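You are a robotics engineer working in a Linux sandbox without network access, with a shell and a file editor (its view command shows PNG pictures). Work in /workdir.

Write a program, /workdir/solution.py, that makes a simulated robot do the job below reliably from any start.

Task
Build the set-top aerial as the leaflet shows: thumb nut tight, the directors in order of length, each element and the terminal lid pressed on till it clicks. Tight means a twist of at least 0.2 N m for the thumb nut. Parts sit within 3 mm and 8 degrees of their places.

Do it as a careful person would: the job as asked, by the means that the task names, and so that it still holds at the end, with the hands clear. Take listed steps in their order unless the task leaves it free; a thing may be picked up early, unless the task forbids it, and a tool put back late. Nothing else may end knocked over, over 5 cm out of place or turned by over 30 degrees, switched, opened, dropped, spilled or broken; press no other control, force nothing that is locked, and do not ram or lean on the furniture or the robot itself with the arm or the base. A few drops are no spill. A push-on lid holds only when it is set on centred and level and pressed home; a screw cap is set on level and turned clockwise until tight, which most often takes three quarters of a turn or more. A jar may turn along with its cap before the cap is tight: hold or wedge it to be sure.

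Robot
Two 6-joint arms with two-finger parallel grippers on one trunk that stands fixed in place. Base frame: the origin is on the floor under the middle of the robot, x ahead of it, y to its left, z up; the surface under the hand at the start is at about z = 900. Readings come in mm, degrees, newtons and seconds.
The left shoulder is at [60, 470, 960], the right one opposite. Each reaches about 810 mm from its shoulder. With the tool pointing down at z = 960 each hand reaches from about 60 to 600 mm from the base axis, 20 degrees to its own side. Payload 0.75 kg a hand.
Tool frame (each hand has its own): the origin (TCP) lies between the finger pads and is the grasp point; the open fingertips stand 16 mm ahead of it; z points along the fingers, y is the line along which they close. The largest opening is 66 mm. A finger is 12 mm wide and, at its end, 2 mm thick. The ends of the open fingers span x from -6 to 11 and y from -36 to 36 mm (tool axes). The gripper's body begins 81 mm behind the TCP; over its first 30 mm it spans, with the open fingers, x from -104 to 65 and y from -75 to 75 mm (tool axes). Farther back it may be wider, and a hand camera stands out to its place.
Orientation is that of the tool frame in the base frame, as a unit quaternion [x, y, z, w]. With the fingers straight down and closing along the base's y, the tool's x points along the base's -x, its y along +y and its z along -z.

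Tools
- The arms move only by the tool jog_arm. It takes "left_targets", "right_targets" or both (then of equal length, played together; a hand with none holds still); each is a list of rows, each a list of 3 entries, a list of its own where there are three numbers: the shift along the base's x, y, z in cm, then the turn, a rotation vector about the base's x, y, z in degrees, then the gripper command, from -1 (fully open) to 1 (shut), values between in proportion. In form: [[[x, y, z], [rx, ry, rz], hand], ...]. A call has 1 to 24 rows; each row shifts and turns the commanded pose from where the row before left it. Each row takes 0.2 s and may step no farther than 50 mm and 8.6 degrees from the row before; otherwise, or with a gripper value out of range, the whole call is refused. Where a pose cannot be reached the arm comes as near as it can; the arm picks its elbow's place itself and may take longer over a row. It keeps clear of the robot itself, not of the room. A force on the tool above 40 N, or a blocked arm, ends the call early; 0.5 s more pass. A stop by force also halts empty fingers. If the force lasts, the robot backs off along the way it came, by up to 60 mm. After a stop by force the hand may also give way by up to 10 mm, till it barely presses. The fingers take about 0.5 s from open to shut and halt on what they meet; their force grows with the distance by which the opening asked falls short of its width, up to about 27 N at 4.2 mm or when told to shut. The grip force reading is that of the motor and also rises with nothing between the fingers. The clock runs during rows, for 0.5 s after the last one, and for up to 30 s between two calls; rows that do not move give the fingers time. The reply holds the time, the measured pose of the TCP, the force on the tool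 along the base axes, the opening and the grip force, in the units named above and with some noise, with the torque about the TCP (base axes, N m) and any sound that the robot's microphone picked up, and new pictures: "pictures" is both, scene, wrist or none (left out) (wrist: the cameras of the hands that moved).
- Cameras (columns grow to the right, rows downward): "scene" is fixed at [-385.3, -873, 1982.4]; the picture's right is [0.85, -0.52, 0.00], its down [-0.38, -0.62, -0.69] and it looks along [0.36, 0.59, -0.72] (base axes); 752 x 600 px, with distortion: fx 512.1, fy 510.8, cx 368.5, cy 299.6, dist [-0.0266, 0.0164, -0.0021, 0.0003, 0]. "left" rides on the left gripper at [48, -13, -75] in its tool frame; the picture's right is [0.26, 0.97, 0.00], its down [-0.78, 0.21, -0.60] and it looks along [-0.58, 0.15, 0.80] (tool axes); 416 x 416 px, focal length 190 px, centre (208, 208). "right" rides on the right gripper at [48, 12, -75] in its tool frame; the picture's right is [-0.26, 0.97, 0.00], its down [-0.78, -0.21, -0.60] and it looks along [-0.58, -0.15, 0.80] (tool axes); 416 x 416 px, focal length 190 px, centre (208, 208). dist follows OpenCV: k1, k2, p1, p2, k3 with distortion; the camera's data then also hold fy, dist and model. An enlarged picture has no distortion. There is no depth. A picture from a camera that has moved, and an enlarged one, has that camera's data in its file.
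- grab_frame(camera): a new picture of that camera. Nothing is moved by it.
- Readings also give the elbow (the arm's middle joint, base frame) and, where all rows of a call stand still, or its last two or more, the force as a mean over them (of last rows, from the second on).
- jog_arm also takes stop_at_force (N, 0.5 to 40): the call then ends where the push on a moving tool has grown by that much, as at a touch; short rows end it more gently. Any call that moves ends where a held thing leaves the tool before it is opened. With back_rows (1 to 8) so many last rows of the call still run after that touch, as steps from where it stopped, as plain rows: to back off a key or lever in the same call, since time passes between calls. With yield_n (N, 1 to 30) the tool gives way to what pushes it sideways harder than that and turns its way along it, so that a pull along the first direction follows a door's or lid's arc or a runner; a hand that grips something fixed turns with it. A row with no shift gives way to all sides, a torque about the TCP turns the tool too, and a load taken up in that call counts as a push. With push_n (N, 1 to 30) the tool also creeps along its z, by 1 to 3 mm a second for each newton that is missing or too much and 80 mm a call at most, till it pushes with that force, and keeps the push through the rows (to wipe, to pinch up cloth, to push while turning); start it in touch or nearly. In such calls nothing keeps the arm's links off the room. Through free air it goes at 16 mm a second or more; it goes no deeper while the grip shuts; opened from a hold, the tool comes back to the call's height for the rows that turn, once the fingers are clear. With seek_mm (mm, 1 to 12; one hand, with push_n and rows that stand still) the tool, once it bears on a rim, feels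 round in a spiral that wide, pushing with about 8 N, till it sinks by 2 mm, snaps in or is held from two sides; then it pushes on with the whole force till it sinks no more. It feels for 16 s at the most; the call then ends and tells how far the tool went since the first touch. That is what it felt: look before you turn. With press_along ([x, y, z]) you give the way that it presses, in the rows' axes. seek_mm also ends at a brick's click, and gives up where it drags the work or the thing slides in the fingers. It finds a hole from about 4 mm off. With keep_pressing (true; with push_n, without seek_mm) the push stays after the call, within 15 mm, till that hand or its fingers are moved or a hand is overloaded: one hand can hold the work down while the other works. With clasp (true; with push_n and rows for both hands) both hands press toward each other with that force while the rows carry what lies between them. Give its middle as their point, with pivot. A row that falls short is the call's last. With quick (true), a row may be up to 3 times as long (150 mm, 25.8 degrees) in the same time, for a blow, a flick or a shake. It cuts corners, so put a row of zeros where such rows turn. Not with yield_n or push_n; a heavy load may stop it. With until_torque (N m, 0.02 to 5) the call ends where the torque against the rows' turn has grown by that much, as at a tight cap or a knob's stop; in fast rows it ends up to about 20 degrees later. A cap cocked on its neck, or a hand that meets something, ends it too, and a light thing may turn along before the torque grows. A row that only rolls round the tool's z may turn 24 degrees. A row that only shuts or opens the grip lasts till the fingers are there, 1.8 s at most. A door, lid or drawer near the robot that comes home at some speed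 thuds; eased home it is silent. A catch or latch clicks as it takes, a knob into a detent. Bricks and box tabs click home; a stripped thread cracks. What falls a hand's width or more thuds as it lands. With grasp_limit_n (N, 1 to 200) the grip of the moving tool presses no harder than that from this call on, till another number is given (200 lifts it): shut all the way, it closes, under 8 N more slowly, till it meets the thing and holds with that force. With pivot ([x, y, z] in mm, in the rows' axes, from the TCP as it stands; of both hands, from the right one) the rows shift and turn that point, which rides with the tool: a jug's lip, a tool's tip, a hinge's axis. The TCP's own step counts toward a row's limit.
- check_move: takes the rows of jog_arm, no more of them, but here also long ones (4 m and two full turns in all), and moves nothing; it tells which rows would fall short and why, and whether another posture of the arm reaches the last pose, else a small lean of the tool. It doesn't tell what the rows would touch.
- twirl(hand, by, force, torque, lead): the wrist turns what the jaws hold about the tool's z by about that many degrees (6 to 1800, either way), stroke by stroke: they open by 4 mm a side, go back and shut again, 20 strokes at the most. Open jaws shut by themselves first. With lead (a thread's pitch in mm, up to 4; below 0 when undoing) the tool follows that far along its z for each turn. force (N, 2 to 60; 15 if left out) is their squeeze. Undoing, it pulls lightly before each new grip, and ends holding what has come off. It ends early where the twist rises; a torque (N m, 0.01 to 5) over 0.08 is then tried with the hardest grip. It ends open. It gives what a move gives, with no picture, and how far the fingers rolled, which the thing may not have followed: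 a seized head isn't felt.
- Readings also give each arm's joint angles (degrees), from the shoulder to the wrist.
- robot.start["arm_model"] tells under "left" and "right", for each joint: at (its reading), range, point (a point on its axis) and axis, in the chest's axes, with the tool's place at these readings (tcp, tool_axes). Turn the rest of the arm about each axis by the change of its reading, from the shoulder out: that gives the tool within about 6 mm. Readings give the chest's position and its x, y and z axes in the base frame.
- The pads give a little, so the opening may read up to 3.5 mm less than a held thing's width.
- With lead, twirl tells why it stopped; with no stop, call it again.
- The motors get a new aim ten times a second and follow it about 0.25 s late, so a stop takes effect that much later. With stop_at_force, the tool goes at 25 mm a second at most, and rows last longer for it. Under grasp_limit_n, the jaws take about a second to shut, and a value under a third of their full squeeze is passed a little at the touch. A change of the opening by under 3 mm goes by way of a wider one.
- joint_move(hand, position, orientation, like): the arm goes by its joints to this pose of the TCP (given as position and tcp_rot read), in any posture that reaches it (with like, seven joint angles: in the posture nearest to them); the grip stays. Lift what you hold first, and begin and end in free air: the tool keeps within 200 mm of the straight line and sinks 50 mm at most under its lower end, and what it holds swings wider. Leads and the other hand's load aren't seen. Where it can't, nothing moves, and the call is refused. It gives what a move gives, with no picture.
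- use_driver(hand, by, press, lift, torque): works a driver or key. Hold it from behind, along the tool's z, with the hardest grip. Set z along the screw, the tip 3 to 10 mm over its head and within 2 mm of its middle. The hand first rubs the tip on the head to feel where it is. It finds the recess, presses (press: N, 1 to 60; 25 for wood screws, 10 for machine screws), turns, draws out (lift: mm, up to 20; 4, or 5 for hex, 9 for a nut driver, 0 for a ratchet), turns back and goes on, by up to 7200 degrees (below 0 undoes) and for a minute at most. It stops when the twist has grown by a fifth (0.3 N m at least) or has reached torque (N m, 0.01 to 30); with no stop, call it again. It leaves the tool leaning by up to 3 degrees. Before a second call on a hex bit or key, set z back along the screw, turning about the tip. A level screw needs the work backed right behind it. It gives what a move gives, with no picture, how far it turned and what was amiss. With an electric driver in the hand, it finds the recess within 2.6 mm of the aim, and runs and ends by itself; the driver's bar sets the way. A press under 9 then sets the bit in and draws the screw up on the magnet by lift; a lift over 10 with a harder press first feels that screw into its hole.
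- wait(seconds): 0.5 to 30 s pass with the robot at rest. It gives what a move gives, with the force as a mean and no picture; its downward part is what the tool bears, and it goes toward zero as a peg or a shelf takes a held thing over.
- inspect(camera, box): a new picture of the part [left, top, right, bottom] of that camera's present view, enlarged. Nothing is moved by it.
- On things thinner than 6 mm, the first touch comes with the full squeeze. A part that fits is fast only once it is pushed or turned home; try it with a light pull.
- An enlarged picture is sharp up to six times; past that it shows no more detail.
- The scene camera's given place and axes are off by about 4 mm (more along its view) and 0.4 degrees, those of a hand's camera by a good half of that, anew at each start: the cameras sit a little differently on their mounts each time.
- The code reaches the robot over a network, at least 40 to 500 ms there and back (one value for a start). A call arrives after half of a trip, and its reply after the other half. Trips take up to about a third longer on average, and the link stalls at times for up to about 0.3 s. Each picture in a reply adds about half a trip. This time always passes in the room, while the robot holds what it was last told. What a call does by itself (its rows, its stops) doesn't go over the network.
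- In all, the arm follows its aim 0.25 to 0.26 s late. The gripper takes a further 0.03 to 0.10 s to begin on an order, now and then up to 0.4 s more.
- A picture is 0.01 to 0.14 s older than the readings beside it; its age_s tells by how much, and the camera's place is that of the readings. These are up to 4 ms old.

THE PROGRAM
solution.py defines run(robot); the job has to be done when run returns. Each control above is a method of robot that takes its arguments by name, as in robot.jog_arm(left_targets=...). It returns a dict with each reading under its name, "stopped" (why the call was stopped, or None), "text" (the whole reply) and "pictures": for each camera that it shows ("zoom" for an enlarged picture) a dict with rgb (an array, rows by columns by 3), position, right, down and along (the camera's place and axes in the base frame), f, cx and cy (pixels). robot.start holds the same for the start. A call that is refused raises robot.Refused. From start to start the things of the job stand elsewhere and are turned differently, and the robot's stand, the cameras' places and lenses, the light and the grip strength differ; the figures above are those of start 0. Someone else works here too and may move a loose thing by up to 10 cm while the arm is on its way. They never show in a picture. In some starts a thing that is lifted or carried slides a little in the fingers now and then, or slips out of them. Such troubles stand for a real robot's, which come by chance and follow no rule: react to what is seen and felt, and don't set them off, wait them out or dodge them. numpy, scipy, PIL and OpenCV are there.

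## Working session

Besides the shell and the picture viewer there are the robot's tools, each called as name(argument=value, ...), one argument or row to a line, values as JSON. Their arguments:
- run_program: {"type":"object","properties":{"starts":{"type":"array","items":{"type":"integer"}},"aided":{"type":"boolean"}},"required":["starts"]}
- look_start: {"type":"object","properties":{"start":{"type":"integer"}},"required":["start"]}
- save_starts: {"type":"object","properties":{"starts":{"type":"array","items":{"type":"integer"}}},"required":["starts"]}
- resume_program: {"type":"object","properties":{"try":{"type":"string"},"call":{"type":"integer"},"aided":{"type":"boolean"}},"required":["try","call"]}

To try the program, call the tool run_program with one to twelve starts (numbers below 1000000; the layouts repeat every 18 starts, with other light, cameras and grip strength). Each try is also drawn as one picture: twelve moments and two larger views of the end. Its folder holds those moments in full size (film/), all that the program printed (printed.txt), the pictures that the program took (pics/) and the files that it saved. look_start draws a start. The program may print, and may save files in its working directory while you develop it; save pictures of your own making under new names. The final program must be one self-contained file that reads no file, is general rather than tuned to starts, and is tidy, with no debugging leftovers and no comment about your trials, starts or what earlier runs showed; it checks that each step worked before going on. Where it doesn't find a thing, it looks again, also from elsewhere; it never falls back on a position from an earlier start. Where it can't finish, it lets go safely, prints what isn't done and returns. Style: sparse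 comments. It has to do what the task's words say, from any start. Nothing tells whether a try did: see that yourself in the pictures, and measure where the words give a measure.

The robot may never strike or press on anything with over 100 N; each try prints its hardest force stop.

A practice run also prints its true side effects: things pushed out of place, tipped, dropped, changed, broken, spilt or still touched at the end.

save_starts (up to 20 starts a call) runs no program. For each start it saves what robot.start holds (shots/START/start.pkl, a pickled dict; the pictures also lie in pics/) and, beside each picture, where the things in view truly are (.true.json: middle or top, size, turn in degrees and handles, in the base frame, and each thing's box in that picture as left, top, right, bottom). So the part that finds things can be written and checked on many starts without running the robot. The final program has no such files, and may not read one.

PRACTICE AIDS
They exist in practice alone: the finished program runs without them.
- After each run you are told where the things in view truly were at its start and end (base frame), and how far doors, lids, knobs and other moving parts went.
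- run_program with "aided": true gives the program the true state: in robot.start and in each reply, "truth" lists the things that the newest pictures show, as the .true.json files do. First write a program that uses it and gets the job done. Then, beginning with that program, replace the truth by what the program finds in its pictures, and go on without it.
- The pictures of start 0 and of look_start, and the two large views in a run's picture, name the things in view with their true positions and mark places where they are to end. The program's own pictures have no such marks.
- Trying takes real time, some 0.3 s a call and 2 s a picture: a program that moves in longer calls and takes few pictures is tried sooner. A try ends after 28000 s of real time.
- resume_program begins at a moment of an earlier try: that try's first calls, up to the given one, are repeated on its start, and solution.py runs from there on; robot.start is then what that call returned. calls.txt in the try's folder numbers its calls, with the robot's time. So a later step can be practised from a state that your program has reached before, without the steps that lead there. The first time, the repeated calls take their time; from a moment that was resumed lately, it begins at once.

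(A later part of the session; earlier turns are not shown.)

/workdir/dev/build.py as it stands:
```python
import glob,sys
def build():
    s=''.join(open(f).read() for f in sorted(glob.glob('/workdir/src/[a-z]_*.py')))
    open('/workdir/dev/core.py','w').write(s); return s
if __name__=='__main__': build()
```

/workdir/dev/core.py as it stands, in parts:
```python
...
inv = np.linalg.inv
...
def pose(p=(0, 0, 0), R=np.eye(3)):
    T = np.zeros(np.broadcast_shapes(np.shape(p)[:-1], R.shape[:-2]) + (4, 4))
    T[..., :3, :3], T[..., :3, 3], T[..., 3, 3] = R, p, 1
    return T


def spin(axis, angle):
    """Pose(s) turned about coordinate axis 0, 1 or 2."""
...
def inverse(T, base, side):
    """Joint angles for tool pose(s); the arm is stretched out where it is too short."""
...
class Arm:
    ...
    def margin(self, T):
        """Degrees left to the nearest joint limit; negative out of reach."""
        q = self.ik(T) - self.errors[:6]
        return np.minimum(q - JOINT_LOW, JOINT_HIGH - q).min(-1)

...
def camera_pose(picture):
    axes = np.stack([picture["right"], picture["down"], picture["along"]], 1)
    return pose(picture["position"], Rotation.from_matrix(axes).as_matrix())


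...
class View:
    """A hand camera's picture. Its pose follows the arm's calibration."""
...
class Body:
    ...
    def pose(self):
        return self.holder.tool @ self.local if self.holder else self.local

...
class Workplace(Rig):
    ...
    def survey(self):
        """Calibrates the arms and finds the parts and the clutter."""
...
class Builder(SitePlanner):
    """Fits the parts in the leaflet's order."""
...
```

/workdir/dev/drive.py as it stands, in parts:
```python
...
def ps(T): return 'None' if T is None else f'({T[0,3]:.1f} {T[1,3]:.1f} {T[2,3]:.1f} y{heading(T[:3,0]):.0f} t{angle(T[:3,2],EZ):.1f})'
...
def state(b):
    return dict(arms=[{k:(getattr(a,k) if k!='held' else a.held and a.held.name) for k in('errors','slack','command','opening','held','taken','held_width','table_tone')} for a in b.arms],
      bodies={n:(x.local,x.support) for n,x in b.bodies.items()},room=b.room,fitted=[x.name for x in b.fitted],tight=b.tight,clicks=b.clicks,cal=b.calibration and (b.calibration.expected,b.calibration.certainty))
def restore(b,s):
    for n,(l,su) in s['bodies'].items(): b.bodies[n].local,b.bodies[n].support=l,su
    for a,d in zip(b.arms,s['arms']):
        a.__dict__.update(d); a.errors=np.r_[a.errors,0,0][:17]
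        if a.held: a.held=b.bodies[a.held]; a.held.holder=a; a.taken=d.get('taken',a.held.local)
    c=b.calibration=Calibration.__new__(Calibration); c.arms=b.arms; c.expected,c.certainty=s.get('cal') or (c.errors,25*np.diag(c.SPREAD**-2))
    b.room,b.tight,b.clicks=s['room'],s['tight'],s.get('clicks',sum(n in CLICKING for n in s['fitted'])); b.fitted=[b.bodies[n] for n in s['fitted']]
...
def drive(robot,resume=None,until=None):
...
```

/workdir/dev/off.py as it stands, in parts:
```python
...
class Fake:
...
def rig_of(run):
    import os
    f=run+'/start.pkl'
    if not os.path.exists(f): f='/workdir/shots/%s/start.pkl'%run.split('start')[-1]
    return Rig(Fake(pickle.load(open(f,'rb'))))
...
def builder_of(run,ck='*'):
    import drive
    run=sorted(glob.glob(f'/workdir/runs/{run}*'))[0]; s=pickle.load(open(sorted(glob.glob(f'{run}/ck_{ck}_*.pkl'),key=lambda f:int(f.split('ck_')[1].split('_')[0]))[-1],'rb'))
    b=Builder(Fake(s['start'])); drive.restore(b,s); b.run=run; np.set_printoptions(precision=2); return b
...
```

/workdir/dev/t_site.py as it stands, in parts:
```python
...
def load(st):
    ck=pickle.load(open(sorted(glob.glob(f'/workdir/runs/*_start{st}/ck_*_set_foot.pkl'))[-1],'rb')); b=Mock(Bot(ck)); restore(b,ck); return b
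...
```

run_program(
  starts=[1800,1801,1802,1803,1804,1805,1806,1807,1808,1809,1810,1811],
)

```text
start 1800: the program ran to its end; ended at 2662 s after 1518 calls; force stops 0; side effects: none; picture: runs/032_start1800/film.png
truly, at the start (base frame, mm): aerial foot middle [491.0, -126.0, 923.0], turned -93.0 degrees; mast middle [380.0, -294.0, 963.0], turned 172.0 degrees; boom middle [275.0, -155.0, 907.0], turned -90.0 degrees; thumb nut middle [404.0, -381.0, 907.0], turned 74.0 degrees; reflector middle [405.0, -600.0, 954.0], turned -90.0 degrees; dipole middle [482.0, -547.0, 923.0], turned -95.0 degrees; director middle [425.0, 161.0, 926.0], turned -86.0 degrees; director middle [417.0, 269.0, 926.0], turned -86.0 degrees; director middle [484.0, 90.0, 919.0], turned -85.0 degrees; director middle [422.0, 197.0, 926.0], turned -86.0 degrees; director middle [281.0, 69.0, 926.0], turned 3.0 degrees; director middle [420.0, 233.0, 926.0], turned -86.0 degrees; director middle [243.0, 50.0, 911.0], turned -177.0 degrees; terminal lid middle [397.0, -667.0, 908.0], turned 173.0 degrees; director board middle [425.0, 161.0, 912.0], turned -86.0 degrees; fittings board middle [405.0, -520.0, 915.0], turned -90.0 degrees
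truly, at the end (base frame, mm): aerial foot middle [401.0, -114.0, 923.0], turned -124.0 degrees; mast middle [401.0, -114.0, 975.0], turned -124.0 degrees; boom middle [428.0, -72.0, 1015.0], turned 56.0 degrees; thumb nut middle [401.0, -114.0, 1030.0], turned 98.0 degrees; reflector middle [312.0, -247.0, 1054.0], turned 56.0 degrees; dipole middle [346.0, -195.0, 1030.0], turned 56.0 degrees; director middle [377.0, -149.0, 1026.0], turned 57.0 degrees; director middle [424.0, -79.0, 1026.0], turned 56.0 degrees; director middle [448.0, -42.0, 1025.0], turned -123.0 degrees; director middle [472.0, -5.0, 1025.0], turned -124.0 degrees; director middle [497.0, 31.0, 1025.0], turned 57.0 degrees; director middle [521.0, 68.0, 1025.0], turned -124.0 degrees; director middle [545.0, 104.0, 1025.0], turned -124.0 degrees; terminal lid middle [346.0, -195.0, 1047.0], turned -124.0 degrees; fittings board middle [405.0, -520.0, 915.0], turned -90.0 degrees; director board middle [425.0, 164.0, 912.0], turned -86.0 degrees
Trying again: the nut does not get tight.
Trying again: the nut does not get tight.
Trying again: the nut does not get tight.
The aerial is built.

start 1801: the program ran to its end; ended at 1836 s after 860 calls; force stops 0; side effects: none; picture: runs/032_start1801/film.png
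truly, at the start (base frame, mm): aerial foot middle [460.0, -178.0, 923.0], turned -95.0 degrees; mast middle [410.0, -350.0, 911.0], turned -169.0 degrees; boom middle [264.0, -139.0, 907.0], turned -94.0 degrees; thumb nut middle [324.0, -143.0, 907.0], turned 48.0 degrees; reflector middle [405.0, -600.0, 954.0], turned -90.0 degrees; dipole middle [405.0, -540.0, 930.0], turned -90.0 degrees; director middle [409.0, 162.0, 926.0], turned -88.0 degrees; director middle [343.0, 330.0, 911.0], turned -42.0 degrees; director middle [411.0, 90.0, 926.0], turned -88.0 degrees; director middle [232.0, 98.0, 911.0], turned -7.0 degrees; director middle [473.0, 16.0, 911.0], turned 80.0 degrees; director middle [407.0, 234.0, 926.0], turned -88.0 degrees; director middle [410.0, 126.0, 926.0], turned -88.0 degrees; terminal lid middle [344.0, -480.0, 916.0], turned 2.0 degrees; director board middle [409.0, 162.0, 912.0], turned -88.0 degrees; flat screwdriver middle [677.0, 237.0, 912.0], turned 32.0 degrees
truly, at the end (base frame, mm): aerial foot middle [404.0, -105.0, 923.0], turned -134.0 degrees; mast middle [404.0, -105.0, 975.0], turned 46.0 degrees; boom middle [439.0, -68.0, 1015.0], turned 46.0 degrees; thumb nut middle [405.0, -105.0, 1030.0], turned 76.0 degrees; reflector middle [294.0, -220.0, 1054.0], turned 46.0 degrees; dipole middle [337.0, -175.0, 1030.0], turned 46.0 degrees; director middle [376.0, -135.0, 1026.0], turned -134.0 degrees; director middle [433.0, -74.0, 1025.0], turned -133.0 degrees; director middle [464.0, -42.0, 1025.0], turned 46.0 degrees; director middle [494.0, -10.0, 1025.0], turned -134.0 degrees; director middle [524.0, 22.0, 1025.0], turned -135.0 degrees; director middle [555.0, 54.0, 1025.0], turned -134.0 degrees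; director middle [584.0, 85.0, 1025.0], turned -134.0 degrees; terminal lid middle [337.0, -175.0, 1047.0], turned 47.0 degrees; fittings board middle [404.0, -520.0, 915.0], turned -90.0 degrees; director board middle [409.0, 163.0, 912.0], turned -88.0 degrees
Trying again: the blue is not where it was.
The aerial is built.

start 1802: the program ran to its end; ended at 1047 s after 417 calls; force stops 0; side effects: none; picture: runs/032_start1802/film.png
truly, at the start (base frame, mm): aerial foot middle [532.0, 41.0, 923.0], turned -103.0 degrees; mast middle [517.0, -136.0, 963.0], turned 33.0 degrees; boom middle [285.0, 43.0, 907.0], turned -89.0 degrees; thumb nut middle [306.0, -306.0, 909.0], turned 94.0 degrees; reflector middle [455.0, -400.0, 954.0], turned -90.0 degrees; dipole middle [455.0, -340.0, 930.0], turned -90.0 degrees; director middle [350.0, 44.0, 911.0], turned 161.0 degrees; director middle [405.0, 537.0, 911.0], turned -156.0 degrees; director middle [468.0, 284.0, 926.0], turned -86.0 degrees; director middle [461.0, 391.0, 926.0], turned -86.0 degrees; director middle [471.0, 248.0, 926.0], turned -86.0 degrees; director middle [459.0, 427.0, 926.0], turned -86.0 degrees; director middle [349.0, 233.0, 911.0], turned 175.0 degrees; terminal lid middle [316.0, -232.0, 916.0], turned 176.0 degrees; director board middle [464.0, 356.0, 912.0], turned -86.0 degrees; fittings board middle [455.0, -320.0, 915.0], turned -90.0 degrees
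truly, at the end (base frame, mm): aerial foot middle [370.0, 80.0, 923.0], turned -85.0 degrees; mast middle [370.0, 80.0, 975.0], turned -85.0 degrees; boom middle [188.0, 33.0, 53.0], turned 88.0 degrees; thumb nut middle [306.0, -306.0, 909.0], turned 94.0 degrees; reflector middle [455.0, -400.0, 954.0], turned -90.0 degrees; dipole middle [455.0, -340.0, 930.0], turned -90.0 degrees; director middle [591.0, 279.0, 911.0], turned -124.0 degrees; director middle [405.0, 537.0, 911.0], turned -156.0 degrees; director middle [468.0, 284.0, 926.0], turned -86.0 degrees; director middle [461.0, 391.0, 926.0], turned -86.0 degrees; director middle [471.0, 248.0, 926.0], turned -86.0 degrees; director middle [459.0, 427.0, 926.0], turned -86.0 degrees; director middle [344.0, 542.0, 911.0], turned 176.0 degrees; terminal lid middle [316.0, -232.0, 916.0], turned 176.0 degrees; lid middle [490.0, -555.0, 1110.0], turned -90.0 degrees; enamel mug middle [370.0, -555.0, 940.0], turned 180.0 degrees
Trying again: the mast slipped out of the fingers.
Trying again: the boom is not on its seat.
Stopped: the boom is nowhere to be seen. Not done: boom, nut, reflector, dipole, lid, red, orange, yellow, green, blue, purple, white, tightening the nut.

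start 1803: the program ran to its end; ended at 1958 s after 806 calls; force stops 0; side effects: none; picture: runs/032_start1803/film.png
truly, at the start (base frame, mm): aerial foot middle [511.0, -100.0, 923.0], turned -93.0 degrees; mast middle [445.0, -434.0, 971.0], turned 30.0 degrees; boom middle [319.0, -75.0, 907.0], turned -90.0 degrees; thumb nut middle [417.0, -335.0, 907.0], turned -131.0 degrees; reflector middle [431.0, -555.0, 954.0], turned -90.0 degrees; dipole middle [431.0, -495.0, 930.0], turned -90.0 degrees; director middle [489.0, 241.0, 926.0], turned -85.0 degrees; director middle [326.0, 213.0, 911.0], turned 170.0 degrees; director middle [495.0, 169.0, 926.0], turned -85.0 degrees; director middle [485.0, 277.0, 926.0], turned -85.0 degrees; director middle [445.0, 418.0, 911.0], turned -77.0 degrees; director middle [482.0, 313.0, 926.0], turned -85.0 degrees; director middle [372.0, 5.0, 912.0], turned -25.0 degrees; terminal lid middle [521.0, -290.0, 908.0], turned 96.0 degrees; director board middle [489.0, 241.0, 912.0], turned -85.0 degrees
truly, at the end (base frame, mm): aerial foot middle [407.0, -124.0, 923.0], turned -91.0 degrees; mast middle [407.0, -124.0, 975.0], turned 89.0 degrees; boom middle [408.0, -74.0, 1015.0], turned 89.0 degrees; thumb nut middle [407.0, -124.0, 1030.0], turned -128.0 degrees; reflector middle [405.0, -284.0, 1054.0], turned -90.0 degrees; dipole middle [406.0, -222.0, 1030.0], turned 89.0 degrees; director middle [406.0, -166.0, 1026.0], turned 89.0 degrees; director middle [408.0, -82.0, 1026.0], turned -91.0 degrees; director middle [408.0, -38.0, 1025.0], turned -93.0 degrees; director middle [409.0, 6.0, 1025.0], turned 87.0 degrees; director middle [410.0, 50.0, 1025.0], turned -90.0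 degrees; director middle [410.0, 94.0, 1025.0], turned 89.0 degrees; director middle [411.0, 137.0, 1025.0], turned -90.0 degrees; terminal lid middle [406.0, -222.0, 1047.0], turned -91.0 degrees; fittings board middle [431.0, -475.0, 915.0], turned -89.0 degrees; director board middle [488.0, 241.0, 912.0], turned -84.0 degrees
The aerial is built.

start 1804: the program ran to its end; ended at 1998 s after 895 calls; force stops 0; side effects: none; picture: runs/032_start1804/film.png
truly, at the start (base frame, mm): aerial foot middle [455.0, -133.0, 923.0], turned 176.0 degrees; mast middle [461.0, -329.0, 963.0], turned -87.0 degrees; boom middle [274.0, -101.0, 907.0], turned -90.0 degrees; thumb nut middle [474.0, -272.0, 907.0], turned -20.0 degrees; reflector middle [405.0, -550.0, 954.0], turned -90.0 degrees; dipole middle [383.0, -466.0, 924.0], turned 89.0 degrees; director middle [420.0, 220.0, 926.0], turned -90.0 degrees; director middle [420.0, 328.0, 926.0], turned -90.0 degrees; director middle [420.0, 148.0, 926.0], turned -90.0 degrees; director middle [277.0, 206.0, 911.0], turned -14.0 degrees; director middle [458.0, 104.0, 919.0], turned -98.0 degrees; director middle [402.0, 424.0, 911.0], turned 66.0 degrees; director middle [307.0, 31.0, 911.0], turned -55.0 degrees; terminal lid middle [408.0, -399.0, 916.0], turned 180.0 degrees; director board middle [420.0, 220.0, 912.0], turned -90.0 degrees; fittings board middle [405.0, -470.0, 915.0], turned -90.0 degrees
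truly, at the end (base frame, mm): aerial foot middle [400.0, -127.0, 923.0], turned -122.0 degrees; mast middle [400.0, -128.0, 975.0], turned -122.0 degrees; boom middle [426.0, -85.0, 1015.0], turned 58.0 degrees; thumb nut middle [400.0, -128.0, 1030.0], turned -93.0 degrees; reflector middle [314.0, -263.0, 1054.0], turned 57.0 degrees; dipole middle [347.0, -210.0, 1030.0], turned -123.0 degrees; director middle [377.0, -163.0, 1026.0], turned 57.0 degrees; director middle [422.0, -92.0, 1026.0], turned -122.0 degrees; director middle [446.0, -55.0, 1025.0], turned -123.0 degrees; director middle [469.0, -18.0, 1025.0], turned 58.0 degrees; director middle [493.0, 19.0, 1025.0], turned -121.0 degrees; director middle [517.0, 56.0, 1025.0], turned -122.0 degrees; director middle [540.0, 93.0, 1025.0], turned -123.0 degrees; terminal lid middle [347.0, -210.0, 1047.0], turned 57.0 degrees; fittings board middle [405.0, -470.0, 915.0], turned -90.0 degrees; director board middle [420.0, 220.0, 912.0], turned -90.0 degrees
The aerial is built.

start 1805: the program ran to its end; ended at 2204 s after 908 calls; force stops 0; side effects: none; picture: runs/032_start1805/film.png
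truly, at the start (base frame, mm): aerial foot middle [583.0, -43.0, 923.0], turned -114.0 degrees; mast middle [451.0, -293.0, 971.0], turned -1.0 degrees; boom middle [361.0, 114.0, 907.0], turned -87.0 degrees; thumb nut middle [386.0, -303.0, 911.0], turned 143.0 degrees; reflector middle [529.0, -434.0, 954.0], turned -92.0 degrees; dipole middle [531.0, -374.0, 930.0], turned -92.0 degrees; director middle [530.0, 346.0, 926.0], turned -89.0 degrees; director middle [543.0, 152.0, 911.0], turned 108.0 degrees; director middle [504.0, 296.0, 919.0], turned -86.0 degrees; director middle [529.0, 382.0, 926.0], turned -89.0 degrees; director middle [533.0, 238.0, 926.0], turned -89.0 degrees; director middle [495.0, 503.0, 913.0], turned 40.0 degrees; director middle [338.0, 118.0, 909.0], turned -168.0 degrees; terminal lid middle [515.0, -285.0, 916.0], turned 47.0 degrees; director board middle [530.0, 346.0, 912.0], turned -89.0 degrees; fittings board middle [532.0, -354.0, 915.0], turned -92.0 degrees
truly, at the end (base frame, mm): aerial foot middle [465.0, -184.0, 923.0], turned -176.0 degrees; mast middle [465.0, -185.0, 975.0], turned 4.0 degrees; boom middle [416.0, -188.0, 1015.0], turned -176.0 degrees; thumb nut middle [465.0, -185.0, 1030.0], turned 171.0 degrees; reflector middle [625.0, -174.0, 1054.0], turned 3.0 degrees; dipole middle [563.0, -178.0, 1030.0], turned 3.0 degrees; director middle [507.0, -182.0, 1026.0], turned -176.0 degrees; director middle [380.0, -190.0, 1025.0], turned 4.0 degrees; director middle [336.0, -193.0, 1025.0], turned -178.0 degrees; director middle [292.0, -196.0, 1025.0], turned -176.0 degrees; director middle [248.0, -198.0, 1025.0], turned -177.0 degrees; director middle [205.0, -201.0, 1025.0], turned -176.0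 degrees; terminal lid middle [563.0, -178.0, 1047.0], turned 3.0 degrees; lid middle [540.0, -605.0, 1110.0], turned -90.0 degrees; enamel mug middle [420.0, -605.0, 940.0], turned 180.0 degrees; director board middle [530.0, 346.0, 912.0], turned -89.0 degrees
Trying again: no free spot for the boom.
Trying again: no free spot for the boom.
Trying again: no free spot for the boom.
Trying again: no free spot for the boom.
The aerial is built.

start 1806: the program ran to its end; ended at 1619 s after 771 calls; force stops 0; side effects: none; picture: runs/032_start1806/film.png
truly, at the start (base frame, mm): aerial foot middle [489.0, 177.0, 923.0], turned -84.0 degrees; mast middle [398.0, -209.0, 971.0], turned -24.0 degrees; boom middle [275.0, 145.0, 907.0], turned -90.0 degrees; thumb nut middle [487.0, -364.0, 907.0], turned -13.0 degrees; reflector middle [405.0, -300.0, 954.0], turned -90.0 degrees; dipole middle [307.0, -65.0, 916.0], turned -30.0 degrees; director middle [427.0, 477.0, 926.0], turned -86.0 degrees; director middle [375.0, 617.0, 911.0], turned -67.0 degrees; director middle [255.0, 283.0, 911.0], turned -3.0 degrees; director middle [425.0, 513.0, 926.0], turned -86.0 degrees; director middle [339.0, 292.0, 911.0], turned -162.0 degrees; director middle [422.0, 549.0, 926.0], turned -86.0 degrees; director middle [338.0, 412.0, 919.0], turned -81.0 degrees; terminal lid middle [475.0, -47.0, 908.0], turned 63.0 degrees; lid middle [440.0, -455.0, 1110.0], turned -90.0 degrees; kettle lid middle [328.0, -605.0, 1037.0], turned 180.0 degrees
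truly, at the end (base frame, mm): aerial foot middle [397.0, 103.0, 923.0], turned -111.0 degrees; mast middle [396.0, 103.0, 975.0], turned 69.0 degrees; boom middle [415.0, 149.0, 1015.0], turned 68.0 degrees; thumb nut middle [396.0, 103.0, 1030.0], turned 65.0 degrees; reflector middle [337.0, -46.0, 1054.0], turned -113.0 degrees; dipole middle [360.0, 12.0, 1030.0], turned 68.0 degrees; director middle [381.0, 64.0, 1026.0], turned -112.0 degrees; director middle [412.0, 142.0, 1026.0], turned 68.0 degrees; director middle [428.0, 182.0, 1025.0], turned 67.0 degrees; director middle [445.0, 223.0, 1025.0], turned -112.0 degrees; director middle [461.0, 264.0, 1025.0], turned -111.0 degrees; director middle [478.0, 305.0, 1025.0], turned -112.0 degrees; director middle [494.0, 345.0, 1025.0], turned -112.0 degrees; terminal lid middle [360.0, 12.0, 1047.0], turned -112.0 degrees; lid middle [440.0, -455.0, 1110.0], turned -90.0 degrees; enamel mug middle [320.0, -455.0, 940.0], turned -180.0 degrees
The aerial is built.

start 1807: the program ran to its end; ended at 1143 s after 482 calls; force stops 0; side effects: none; picture: runs/032_start1807/film.png
truly, at the start (base frame, mm): aerial foot middle [487.0, -80.0, 923.0], turned 89.0 degrees; mast middle [387.0, -614.0, 963.0], turned 172.0 degrees; boom middle [275.0, -105.0, 907.0], turned -90.0 degrees; thumb nut middle [447.0, -262.0, 907.0], turned 73.0 degrees; reflector middle [405.0, -550.0, 954.0], turned -90.0 degrees; dipole middle [336.0, -208.0, 915.0], turned -2.0 degrees; director middle [420.0, 220.0, 926.0], turned -90.0 degrees; director middle [420.0, 328.0, 926.0], turned -90.0 degrees; director middle [297.0, 171.0, 911.0], turned -5.0 degrees; director middle [376.0, 414.0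, 911.0], turned -95.0 degrees; director middle [489.0, 136.0, 920.0], turned 98.0 degrees; director middle [420.0, 292.0, 926.0], turned -90.0 degrees; director middle [297.0, 30.0, 911.0], turned 95.0 degrees; terminal lid middle [405.0, -320.0, 908.0], turned -114.0 degrees; director board middle [420.0, 220.0, 912.0], turned -90.0 degrees; flat screwdriver middle [677.0, 287.0, 912.0], turned 32.0 degrees
truly, at the end (base frame, mm): aerial foot middle [373.0, -102.0, 923.0], turned 80.0 degrees; mast middle [373.0, -101.0, 975.0], turned -100.0 degrees; boom middle [382.0, -51.0, 1012.0], turned 80.0 degrees; thumb nut middle [395.0, -294.0, 912.0], turned -163.0 degrees; reflector middle [405.0, -550.0, 954.0], turned -90.0 degrees; dipole middle [379.0, -396.0, 923.0], turned 36.0 degrees; director middle [420.0, 220.0, 926.0], turned -90.0 degrees; director middle [420.0, 328.0, 926.0], turned -90.0 degrees; director middle [297.0, 171.0, 911.0], turned -5.0 degrees; director middle [376.0, 414.0, 911.0], turned -95.0 degrees; director middle [553.0, 364.0, 911.0], turned 98.0 degrees; director middle [420.0, 292.0, 926.0], turned -90.0 degrees; director middle [489.0, 187.0, 919.0], turned 119.0 degrees; terminal lid middle [413.0, -333.0, 908.0], turned -121.0 degrees; fittings board middle [405.0, -470.0, 915.0], turned -90.0 degrees; director board middle [420.0, 220.0, 912.0], turned -90.0 degrees
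Trying again: the nut slipped out of the fingers.
Stopped: the nut is nowhere to be seen. Not done: nut, reflector, dipole, lid, red, orange, yellow, green, blue, purple, white, tightening the nut.

start 1808: the program ran to its end; ended at 1711 s after 680 calls; force stops 0; side effects: none; picture: runs/032_start1808/film.png
truly, at the start (base frame, mm): aerial foot middle [561.0, -184.0, 923.0], turned 95.0 degrees; mast middle [375.0, -510.0, 971.0], turned 114.0 degrees; boom middle [366.0, -134.0, 907.0], turned -91.0 degrees; thumb nut middle [592.0, -361.0, 907.0], turned -84.0 degrees; reflector middle [497.0, -589.0, 954.0], turned -88.0 degrees; dipole middle [405.0, -242.0, 915.0], turned -160.0 degrees; director middle [520.0, 170.0, 926.0], turned -90.0 degrees; director middle [520.0, 278.0, 926.0], turned -90.0 degrees; director middle [520.0, 98.0, 926.0], turned -90.0 degrees; director middle [471.0, 355.0, 911.0], turned 110.0 degrees; director middle [440.0, 52.0, 919.0], turned -98.0 degrees; director middle [520.0, 242.0, 926.0], turned -90.0 degrees; director middle [520.0, 134.0, 926.0], turned -90.0 degrees; terminal lid middle [458.0, -511.0, 916.0], turned -118.0 degrees; enamel mug middle [420.0, -755.0, 940.0], turned -180.0 degrees; kettle lid middle [428.0, -905.0, 1037.0], turned 180.0 degrees
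truly, at the end (base frame, mm): aerial foot middle [459.0, -239.0, 923.0], turned 93.0 degrees; mast middle [459.0, -240.0, 975.0], turned -87.0 degrees; boom middle [457.0, -191.0, 1017.0], turned 92.0 degrees; thumb nut middle [459.0, -241.0, 1031.0], turned -88.0 degrees; reflector middle [465.0, -402.0, 1050.0], turned -88.0 degrees; dipole middle [510.0, -490.0, 923.0], turned -126.0 degrees; director middle [520.0, 170.0, 926.0], turned -90.0 degrees; director middle [520.0, 278.0, 926.0], turned -90.0 degrees; director middle [520.0, 98.0, 926.0], turned -90.0 degrees; director middle [471.0, 355.0, 911.0], turned 110.0 degrees; director middle [388.0, 190.0, 911.0], turned -32.0 degrees; director middle [520.0, 242.0, 926.0], turned -90.0 degrees; director middle [520.0, 134.0, 926.0], turned -90.0 degrees; terminal lid middle [458.0, -511.0, 916.0], turned -119.0 degrees; fittings board middle [493.0, -509.0, 915.0], turned -88.0 degrees; director board middle [520.0, 170.0, 912.0], turned -90.0 degrees
Trying again: the reflector is not where it was.
Trying again: the dipole slipped out of the fingers.
Stopped: the dipole is nowhere to be seen. Not done: dipole, lid, red, orange, yellow, green, blue, purple, white.

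start 1809: the program ran to its end; ended at 1868 s after 857 calls; force stops 0; side effects: none; picture: runs/032_start1809/film.png
truly, at the start (base frame, mm): aerial foot middle [507.0, -6.0, 923.0], turned -89.0 degrees; mast middle [393.0, -212.0, 963.0], turned 23.0 degrees; boom middle [326.0, 33.0, 907.0], turned -88.0 degrees; thumb nut middle [306.0, -269.0, 909.0], turned -23.0 degrees; reflector middle [455.0, -450.0, 954.0], turned -90.0 degrees; dipole middle [455.0, -390.0, 930.0], turned -90.0 degrees; director middle [492.0, 322.0, 926.0], turned -88.0 degrees; director middle [424.0, 468.0, 911.0], turned -171.0 degrees; director middle [495.0, 250.0, 926.0], turned -88.0 degrees; director middle [491.0, 358.0, 926.0], turned -88.0 degrees; director middle [496.0, 214.0, 926.0], turned -88.0 degrees; director middle [333.0, 322.0, 911.0], turned 0.0 degrees; director middle [436.0, 165.0, 911.0], turned -92.0 degrees; terminal lid middle [460.0, -178.0, 908.0], turned -109.0 degrees; director board middle [492.0, 322.0, 912.0], turned -88.0 degrees; fittings board middle [455.0, -370.0, 915.0], turned -90.0 degrees
truly, at the end (base frame, mm): aerial foot middle [420.0, -129.0, 923.0], turned -96.0 degrees; mast middle [420.0, -129.0, 975.0], turned 84.0 degrees; boom middle [425.0, -80.0, 1015.0], turned 84.0 degrees; thumb nut middle [420.0, -129.0, 1030.0], turned -165.0 degrees; reflector middle [402.0, -289.0, 1054.0], turned -97.0 degrees; dipole middle [409.0, -227.0, 1030.0], turned 84.0 degrees; director middle [415.0, -171.0, 1026.0], turned 83.0 degrees; director middle [425.0, -88.0, 1025.0], turned -96.0 degrees; director middle [430.0, -44.0, 1025.0], turned 82.0 degrees; director middle [434.0, 0.0, 1025.0], turned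 -97.0 degrees; director middle [439.0, 43.0, 1025.0], turned -95.0 degrees; director middle [444.0, 87.0, 1025.0], turned 84.0 degrees; director middle [449.0, 130.0, 1025.0], turned 85.0 degrees; terminal lid middle [409.0, -227.0, 1047.0], turned -97.0 degrees; lid middle [490.0, -605.0, 1110.0], turned -90.0 degrees; fittings board middle [454.0, -370.0, 915.0], turned -90.0 degrees
Trying again: the yellow sits badly in the fingers.
The aerial is built.

start 1810: the program ran to its end; ended at 1874 s after 832 calls; force stops 0; side effects: none; picture: runs/032_start1810/film.png
truly, at the start (base frame, mm): aerial foot middle [478.0, -240.0, 923.0], turned -73.0 degrees; mast middle [288.0, -651.0, 963.0], turned 176.0 degrees; boom middle [275.0, -155.0, 907.0], turned -90.0 degrees; thumb nut middle [361.0, -435.0, 915.0], turned -146.0 degrees; reflector middle [405.0, -600.0, 954.0], turned -90.0 degrees; dipole middle [405.0, -540.0, 930.0], turned -90.0 degrees; director middle [420.0, 170.0, 926.0], turned -90.0 degrees; director middle [420.0, 278.0, 926.0], turned -90.0 degrees; director middle [499.0, 117.0, 919.0], turned 100.0 degrees; director middle [377.0, 361.0, 911.0], turned 95.0 degrees; director middle [296.0, -6.0, 911.0], turned -114.0 degrees; director middle [420.0, 242.0, 926.0], turned -90.0 degrees; director middle [434.0, 1.0, 911.0], turned 37.0 degrees; terminal lid middle [329.0, -293.0, 908.0], turned -76.0 degrees; director board middle [420.0, 170.0, 912.0], turned -90.0 degrees; fittings board middle [405.0, -520.0, 915.0], turned -90.0 degrees
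truly, at the end (base frame, mm): aerial foot middle [362.0, -97.0, 923.0], turned -90.0 degrees; mast middle [362.0, -97.0, 975.0], turned -89.0 degrees; boom middle [362.0, -47.0, 1015.0], turned 90.0 degrees; thumb nut middle [362.0, -97.0, 1030.0], turned 101.0 degrees; reflector middle [363.0, -257.0, 1054.0], turned -91.0 degrees; dipole middle [363.0, -195.0, 1030.0], turned 90.0 degrees; director middle [362.0, -139.0, 1026.0], turned 90.0 degrees; director middle [362.0, -55.0, 1025.0], turned 90.0 degrees; director middle [362.0, -11.0, 1025.0], turned 92.0 degrees; director middle [361.0, 33.0, 1025.0], turned 90.0 degrees; director middle [361.0, 77.0, 1025.0], turned -89.0 degrees; director middle [361.0, 121.0, 1025.0], turned 90.0 degrees; director middle [360.0, 164.0, 1025.0], turned 90.0 degrees; terminal lid middle [363.0, -195.0, 1047.0], turned -89.0 degrees; fittings board middle [405.0, -520.0, 915.0], turned -90.0 degrees; director board middle [419.0, 171.0, 912.0], turned -90.0 degrees
Trying again: the orange sits badly in the fingers.
The aerial is built.

start 1811: the program ran to its end; ended at 936 s after 397 calls; force stops 0; side effects: none; picture: runs/032_start1811/film.png
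truly, at the start (base frame, mm): aerial foot middle [526.0, 0.0, 923.0], turned 90.0 degrees; mast middle [524.0, -528.0, 963.0], turned 125.0 degrees; boom middle [325.0, -5.0, 907.0], turned -90.0 degrees; thumb nut middle [339.0, -308.0, 909.0], turned -76.0 degrees; reflector middle [495.0, -440.0, 954.0], turned -87.0 degrees; dipole middle [492.0, -380.0, 930.0], turned -87.0 degrees; director middle [334.0, 263.0, 911.0], turned 175.0 degrees; director middle [467.0, 418.0, 926.0], turned -87.0 degrees; director middle [354.0, 62.0, 911.0], turned 141.0 degrees; director middle [471.0, 346.0, 926.0], turned -87.0 degrees; director middle [524.0, 209.0, 920.0], turned -87.0 degrees; director middle [469.0, 382.0, 926.0], turned -87.0 degrees; director middle [474.0, 274.0, 926.0], turned -87.0 degrees; terminal lid middle [442.0, -266.0, 916.0], turned 61.0 degrees; director board middle [473.0, 310.0, 912.0], turned -87.0 degrees; fittings board middle [491.0, -360.0, 915.0], turned -87.0 degrees
truly, at the end (base frame, mm): aerial foot middle [420.0, -115.0, 923.0], turned 86.0 degrees; mast middle [420.0, -115.0, 975.0], turned -93.0 degrees; boom middle [334.0, -3.0, 907.0], turned -89.0 degrees; thumb nut middle [339.0, -308.0, 909.0], turned -76.0 degrees; reflector middle [495.0, -440.0, 954.0], turned -87.0 degrees; dipole middle [492.0, -380.0, 930.0], turned -85.0 degrees; director middle [390.0, -504.0, 911.0], turned -108.0 degrees; director middle [467.0, 418.0, 926.0], turned -87.0 degrees; director middle [343.0, 297.0, 911.0], turned 144.0 degrees; director middle [471.0, 346.0, 926.0], turned -87.0 degrees; director middle [524.0, 209.0, 920.0], turned -87.0 degrees; director middle [469.0, 382.0, 926.0], turned -87.0 degrees; director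 middle [474.0, 274.0, 926.0], turned -87.0 degrees; terminal lid middle [436.0, -320.0, 916.0], turned 60.0 degrees; lid middle [490.0, -605.0, 1110.0], turned -90.0 degrees; director board middle [473.0, 310.0, 912.0], turned -87.0 degrees
Trying again: the boom slipped out of the fingers.
Stopped: the boom is nowhere to be seen. Not done: boom, nut, reflector, dipole, lid, red, orange, yellow, green, blue, purple, white, tightening the nut.
```

```bash
cd /workdir; sort -k3 -n /tmp/mem.txt | head -2; ls runs/032_start1811; ls runs/032_start1811/pics | wc -l; ls runs/032_start1811/pics | tail -4; tail -5 runs/032_start1811/calls.txt | cut -c1-400; cat runs/032_start1811/pics/$(ls runs/032_start1811/pics | grep json | tail -1)
```

```text
bash: line 307: setsid: command not found
05:57:57 MemAvailable: 627156 kB 12.17
calls.txt
film
film.png
pics
printed.txt
solution.py
282
435_zoom.json
435_zoom.png
439_zoom.json
439_zoom.png
393 924.7 s jog_arm
394 925.6 s jog_arm
395 925.7 s inspect
396 931.1 s jog_arm
397 935.9 s jog_arm
{"position": [148.1, 377.8, 1088.6], "right": [0.0181, 0.5783, 0.8156], "down": [0.2291, -0.7965, 0.5596], "along": [0.9733, 0.1766, -0.1469], "f": 284.4, "cx": 205.6, "cy": 311.7, "age_s": 0.039}
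```

save_starts(
  starts=[1800,1802,1807,1808,1811],
)

```text
shots/1800: start.pkl, pics/000_scene.true.json, pics/000_right.true.json, pics/000_left.true.json
shots/1802: start.pkl, pics/000_scene.true.json, pics/000_right.true.json, pics/000_left.true.json
shots/1807: start.pkl, pics/000_scene.true.json, pics/000_right.true.json, pics/000_left.true.json
shots/1808: start.pkl, pics/000_scene.true.json, pics/000_right.true.json, pics/000_left.true.json
shots/1811: start.pkl, pics/000_scene.true.json, pics/000_right.true.json, pics/000_left.true.json
```

```bash
cd /workdir; ls runs/032_start1811/pics | grep png | tr '\n' ' '; cat dev/mont.py; cat dev/t_survey.py; cat runs/032_start1811/pics/$(ls runs/032_start1811/pics | grep json | sed -n 5p); tail -3 /tmp/mem.txt; pgrep -af memlog
```

```text
000_left.png 000_right.png 000_scene.png 002_left.png 003_right.png 006_left.png 007_right.png 009_left.png 010_right.png 012_left.png 013_right.png 016_left.png 017_right.png 019_left.png 020_right.png 023_left.png 024_right.png 026_left.png 027_right.png 030_left.png 031_right.png 033_left.png 034_right.png 036_left.png 037_right.png 040_left.png 042_left.png 046_right.png 049_right.png 053_zoom.png 055_zoom.png 058_zoom.png 060_zoom.png 063_zoom.png 065_zoom.png 068_zoom.png 071_zoom.png 077_zoom.png 085_zoom.png 087_zoom.png 090_zoom.png 091_zoom.png 102_zoom.png 110_zoom.png 113_zoom.png 116_zoom.png 122_zoom.png 130_zoom.png 133_zoom.png 135_zoom.png 143_zoom.png 150_zoom.png 154_zoom.png 160_zoom.png 176_zoom.png 178_zoom.png 181_zoom.png 184_zoom.png 186_zoom.png 196_zoom.png 199_zoom.png 201_zoom.png 202_zoom.png 205_zoom.png 218_zoom.png 220_zoom.png 222_zoom.png 224_zoom.png 228_zoom.png 240_zoom.png 242_zoom.png 243_zoom.png 245_zoom.png 247_zoom.png 249_zoom.png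 251_zoom.png 254_zoom.png 256_zoom.png 258_zoom.png 260_zoom.png 262_zoom.png 264_zoom.png 267_zoom.png 269_zoom.png 271_zoom.png 273_zoom.png 276_zoom.png 279_zoom.png 281_zoom.png 285_zoom.png 287_zoom.png 290_zoom.png 292_zoom.png 296_zoom.png 299_zoom.png 302_zoom.png 305_zoom.png 308_zoom.png 310_zoom.png 314_zoom.png 317_zoom.png 320_zoom.png 323_zoom.png 329_zoom.png 333_zoom.png 336_zoom.png 339_zoom.png 343_zoom.png 346_zoom.png 349_zoom.png 352_zoom.png 355_zoom.png 358_zoom.png 360_zoom.png 362_zoom.png 364_zoom.png 368_zoom.png 370_zoom.png 372_zoom.png 375_zoom.png 379_zoom.png 383_zoom.png 386_zoom.png 388_zoom.png 391_zoom.png 393_zoom.png 395_zoom.png 399_zoom.png 403_zoom.png 405_zoom.png 408_zoom.png 412_zoom.png 416_zoom.png 419_zoom.png 422_zoom.png 425_zoom.png 427_zoom.png 429_zoom.png 431_zoom.png 435_zoom.png 439_zoom.png import sys
from PIL import Image, ImageDraw
def mont(files,out,cols=3,w=None,labels=None):
    ims=[Image.open(f).convert('RGB') if isinstance(f,str) else Image.fromarray(f) for f in files]
    if w: ims=[i.resize((w,int(i.height*w/i.width)),Image.LANCZOS) for i in ims]
    W=max(i.width for i in ims);H=max(i.height for i in ims)
    rows=(len(ims)+cols-1)//cols
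    M=Image.new('RGB',(W*cols,H*rows))
    d=ImageDraw.Draw(M)
    for k,i in enumerate(ims):
        M.paste(i,((k%cols)*W,(k//cols)*H))
        l=labels[k] if labels else (files[k].split('/')[-1] if isinstance(files[k],str) else str(k))
        d.text(((k%cols)*W+2,(k//cols)*H+2),str(l),fill=(255,255,0),stroke_width=1,stroke_fill=(0,0,0))
    M.save(out)
if __name__=='__main__':
    mont(sys.argv[4:],sys.argv[1],int(sys.argv[2]),int(sys.argv[3]) or None)
from off import *
import drive
for r in sys.argv[1:]:
    run=sorted(glob.glob(f'/workdir/runs/{r}'))[-1]; b=Builder(Fake(pickle.load(open(run+'/start.pkl','rb'))))
    b.sweep=lambda:[v for v in views_of(run,b,None,0,43) if v.f<210]
    t=time.process_time(); b.survey()
    f=glob.glob(run+'/ck_*_set_foot.pkl')[0]; ck=pickle.load(open(f,'rb'))
    print(r,[(drive.ps(b.bodies[n].pose),round(b.bodies[n].support,2)) for n in BOARDS],round(time.process_time()-t))
    if norm(ck['bodies'][BOARDS[0]][0][:3,3]-b.bodies[BOARDS[0]].pose[:3,3])>50:
        for n in BOARDS: ck['bodies'][n]=b.bodies[n].local,b.bodies[n].support
        ck['room']=b.room; pickle.dump(ck,open(f,'wb'))
{"position": [203.4, -125.2, 1198.8], "right": [0.4159, 0.9086, 0.0378], "down": [0.6193, -0.3134, 0.7199], "along": [0.666, -0.276, -0.693], "f": 189.8, "cx": 208.0, "cy": 208.0, "age_s": 0.023}06:55:16 MemAvailable: 3636972 kB 0.40
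06:55:21 MemAvailable: 3642396 kB 0.36
06:55:26 MemAvailable: 3642732 kB 0.34
```

```bash
cd /workdir/dev; cat > un.py <<'E'
"""offline access to an unaided run's pictures"""
from off import *
import json,os,drive
from drive import ps
def uviews(b,lo,hi):
    out=[]
    for x in sorted(glob.glob(b.run+'/pics/*.png'),key=lambda x:int(os.path.basename(x).split('_')[0])):
        n=int(os.path.basename(x).split('_')[0])
        if not 0<n<=hi: continue
        d=json.load(open(x[:-3]+'json'))
        if 'zoom' in x:
            ms=[a.margin(camera_pose(d)@inv(a.given_mount)) for a in b.arms]
            arm=b.arms[int(np.argmax(ms))]; amb=min(ms)>-3
            if amb: arm=b.arms[getattr(b,'sides',{}).get(n,int(d['position'][1]<0))]
        else: arm,amb=b.arms['right' in x],False
        arm.motors=inverse(camera_pose(d)@inv(arm.given_mount),pose(arm.shoulder),arm.side)
        if n<lo: continue
        d['rgb']=cv2.imread(x)[...,::-1].copy(); v=View(arm,d); v.n=n; v.amb=amb; out.append(v)
    return out
def unaided(run):
    run=sorted(glob.glob(f'/workdir/runs/{run}'))[0]; b=Builder(Fake(pickle.load(open('/workdir/shots/%s/start.pkl'%run.split('start')[-1],'rb')))); b.run=run
    if not os.path.exists(run+'/sv.pkl'):
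        b.sweep=lambda:uviews(b,0,50)[:26]; b.survey(); pickle.dump(drive.state(b),open(run+'/sv.pkl','wb'))
    drive.restore(b,pickle.load(open(run+'/sv.pkl','rb'))); return b
def put(b,name,mid,yaw):
    x=b.bodies[name]; x.local=pose(mid)@spin(2,yaw)@pose(-(x.shape.low+x.shape.high)/2)
if __name__=='__main__':
    for r in sys.argv[1:]:
        b=unaided(r); print(r,[(n,ps(x.pose),round(x.support,2)) for n,x in b.bodies.items() if n in('foot','boom','nut','dipole')])
E
python un.py 032_start1811 032_start1807 & (sleep 1; python un.py 032_start1808 032_start1802); wait
cd ../runs/032_start1811/pics; python /workdir/dev/mont.py /workdir/tmp/a.png 4 380 $(for n in 222 224 228 240 242 243 245 247 249 251 254 256 258 260 262 264; do echo ${n}_zoom.png; done)
```

```text
032_start1811 [('foot', '(527.7 -3.2 899.9 y-91 t0.9)', np.float64(0.53)), ('boom', '(327.3 -7.1 899.7 y-90 t2.5)', np.float64(0.57)), ('nut', '(339.2 -310.3 901.5 y-139 t5.1)', np.float64(0.69)), ('dipole', '(491.6 -383.1 924.1 y92 t0.9)', np.float64(0.7))]
032_start1807 [('foot', '(488.9 -80.1 899.9 y89 t1.3)', np.float64(0.46)), ('boom', '(276.8 -106.2 902.0 y-90 t6.3)', np.float64(0.6)), ('nut', '(446.7 -262.5 901.4 y-49 t8.9)', np.float64(0.51)), ('dipole', '(337.4 -210.1 908.9 y178 t1.1)', np.float64(0.55))]
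032_start1808 [('foot', '(561.8 -177.8 899.6 y96 t0.6)', np.float64(0.33)), ('boom', '(372.3 -130.0 899.9 y-90 t11.5)', np.float64(0.53)), ('nut', '(597.1 -351.6 900.5 y-160 t13.8)', np.float64(0.51)), ('dipole', '(408.2 -238.4 911.4 y21 t12.8)', np.float64(0.45))]
032_start1802 [('foot', '(532.7 39.2 900.0 y-103 t0.8)', np.float64(0.48)), ('boom', '(284.6 42.2 900.0 y-89 t1.5)', np.float64(0.61)), ('nut', '(306.4 -307.4 901.6 y-119 t14.5)', np.float64(0.7)), ('dipole', '(454.2 -341.3 924.8 y90 t0.8)', np.float64(0.55))]
```

View /workdir/tmp/a.png

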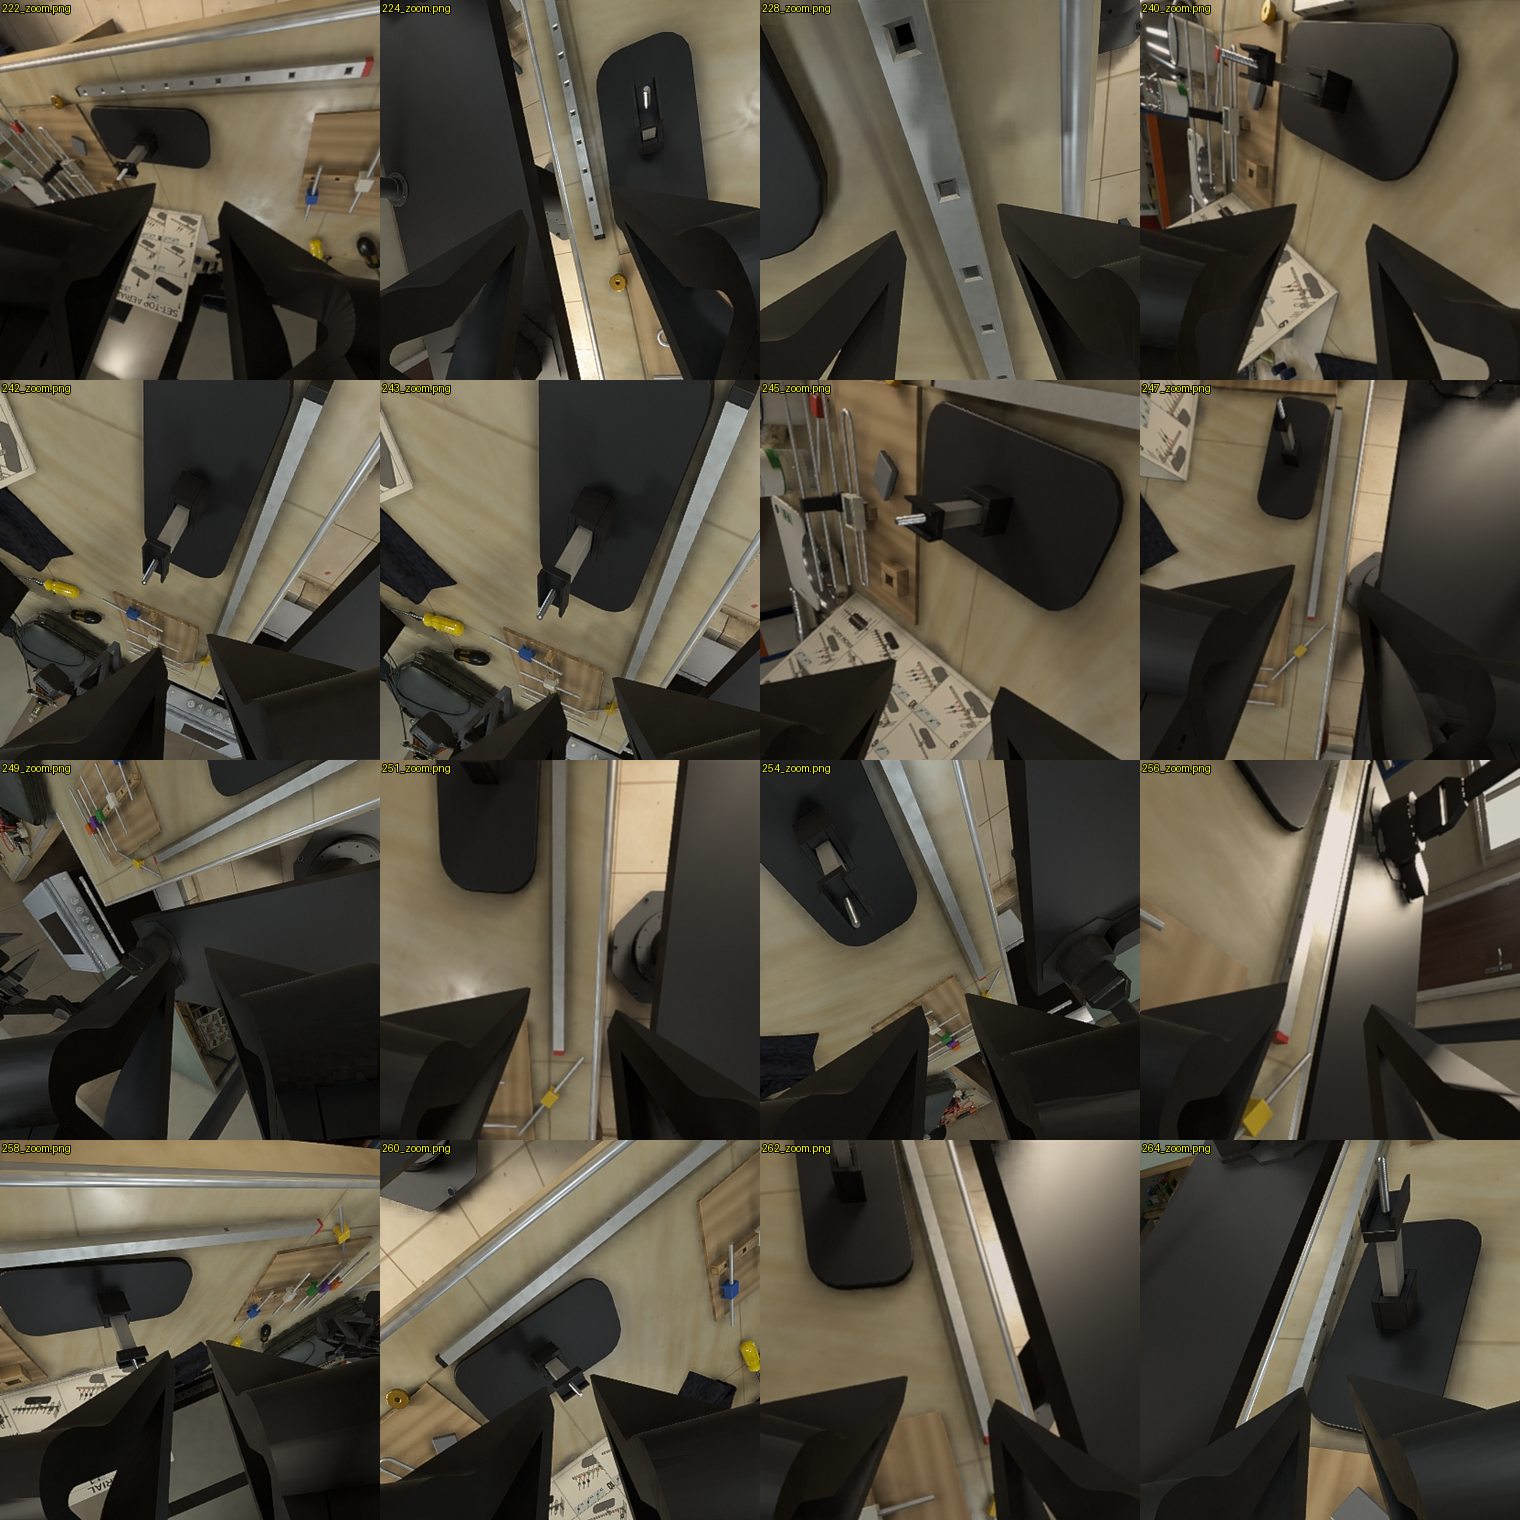

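```bash
cd /workdir/runs; for s in 1807 1808 1802; do echo $s; ls 032_start$s/pics | grep png | sort -n | sed 's/_zoom.png//' | tail -n +30| tr '\n' ' '; echo; done
```

```text
1807
053 056 059 061 064 066 069 071 074 076 079 081 085 092 098 101 106 115 125 127 131 137 145 147 153 169 172 175 191 193 196 200 204 213 216 218 219 222 238 240 241 243 247 256 260 262 263 266 281 283 285 287 292 301 303 305 308 310 312 314 317 319 321 323 327 329 332 334 335 339 341 343 346 348 352 354 356 358 361 365 367 369 371 375 380 382 384 387 389 393 395 398 400 403 406 409 411 414 416 417 422 425 428 430 433 435 437 439 440 443 446 449 452 454 456 459 462 464 466 468 470 472 475 480 484 487 489 491 494 496 500 503 507 510 513 515 519 521 522 524 526 
1808
055 058 060 063 067 069 072 074 077 081 083 086 088 092 095 097 101 103 106 108 111 112 114 118 120 123 127 129 131 136 139 141 144 151 160 162 165 174 180 183 187 201 203 205 208 212 220 222 225 226 230 231 235 249 253 255 257 259 267 271 273 274 277 293 297 299 302 306 313 315 317 318 321 332 334 337 341 372 373 406 407 461 463 464 465 467 469 471 473 477 481 483 485 487 489 491 493 495 498 507 509 511 512 514 526 529 534 544 547 548 549 551 553 555 558 560 563 567 570 573 575 577 581 583 585 587 590 593 595 597 602 604 606 608 610 612 614 617 621 623 625 628 632 634 637 639 642 645 647 651 654 656 658 662 665 667 670 675 677 679 681 683 686 688 691 693 696 698 701 704 706 708 710 712 714 716 718 720 722 724 726 730 734 
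1802
055 059 062 064 067 069 073 083 092 094 098 106 113 116 121 130 133 136 138 140 144 146 148 151 158 165 169 173 194 196 198 200 203 210 214 216 217 220 235 237 238 240 244 253 256 275 277 278 279 281 283 284 287 290 292 294 295 297 299 301 306 307 309 312 315 318 320 323 325 327 329 332 334 336 338 341 343 347 349 352 355 359 362 365 368 370 372 376 380 382 386 388 390 393 395 397 399 401 404 407 411 413 415 417 419 421 423 425 427 430 432 436 439 441 444 448 451 453 455 457 459 
```

```bash
cd /workdir/runs/032_start1802/pics; python /workdir/dev/mont.py /workdir/tmp/a.png 5 300 $(for n in 240 244 253 256 275 277 278 279 281 283 284 287 290 292 294 295 297 299 301 306; do echo ${n}_zoom.png; done)
```

```text
(no output)
```

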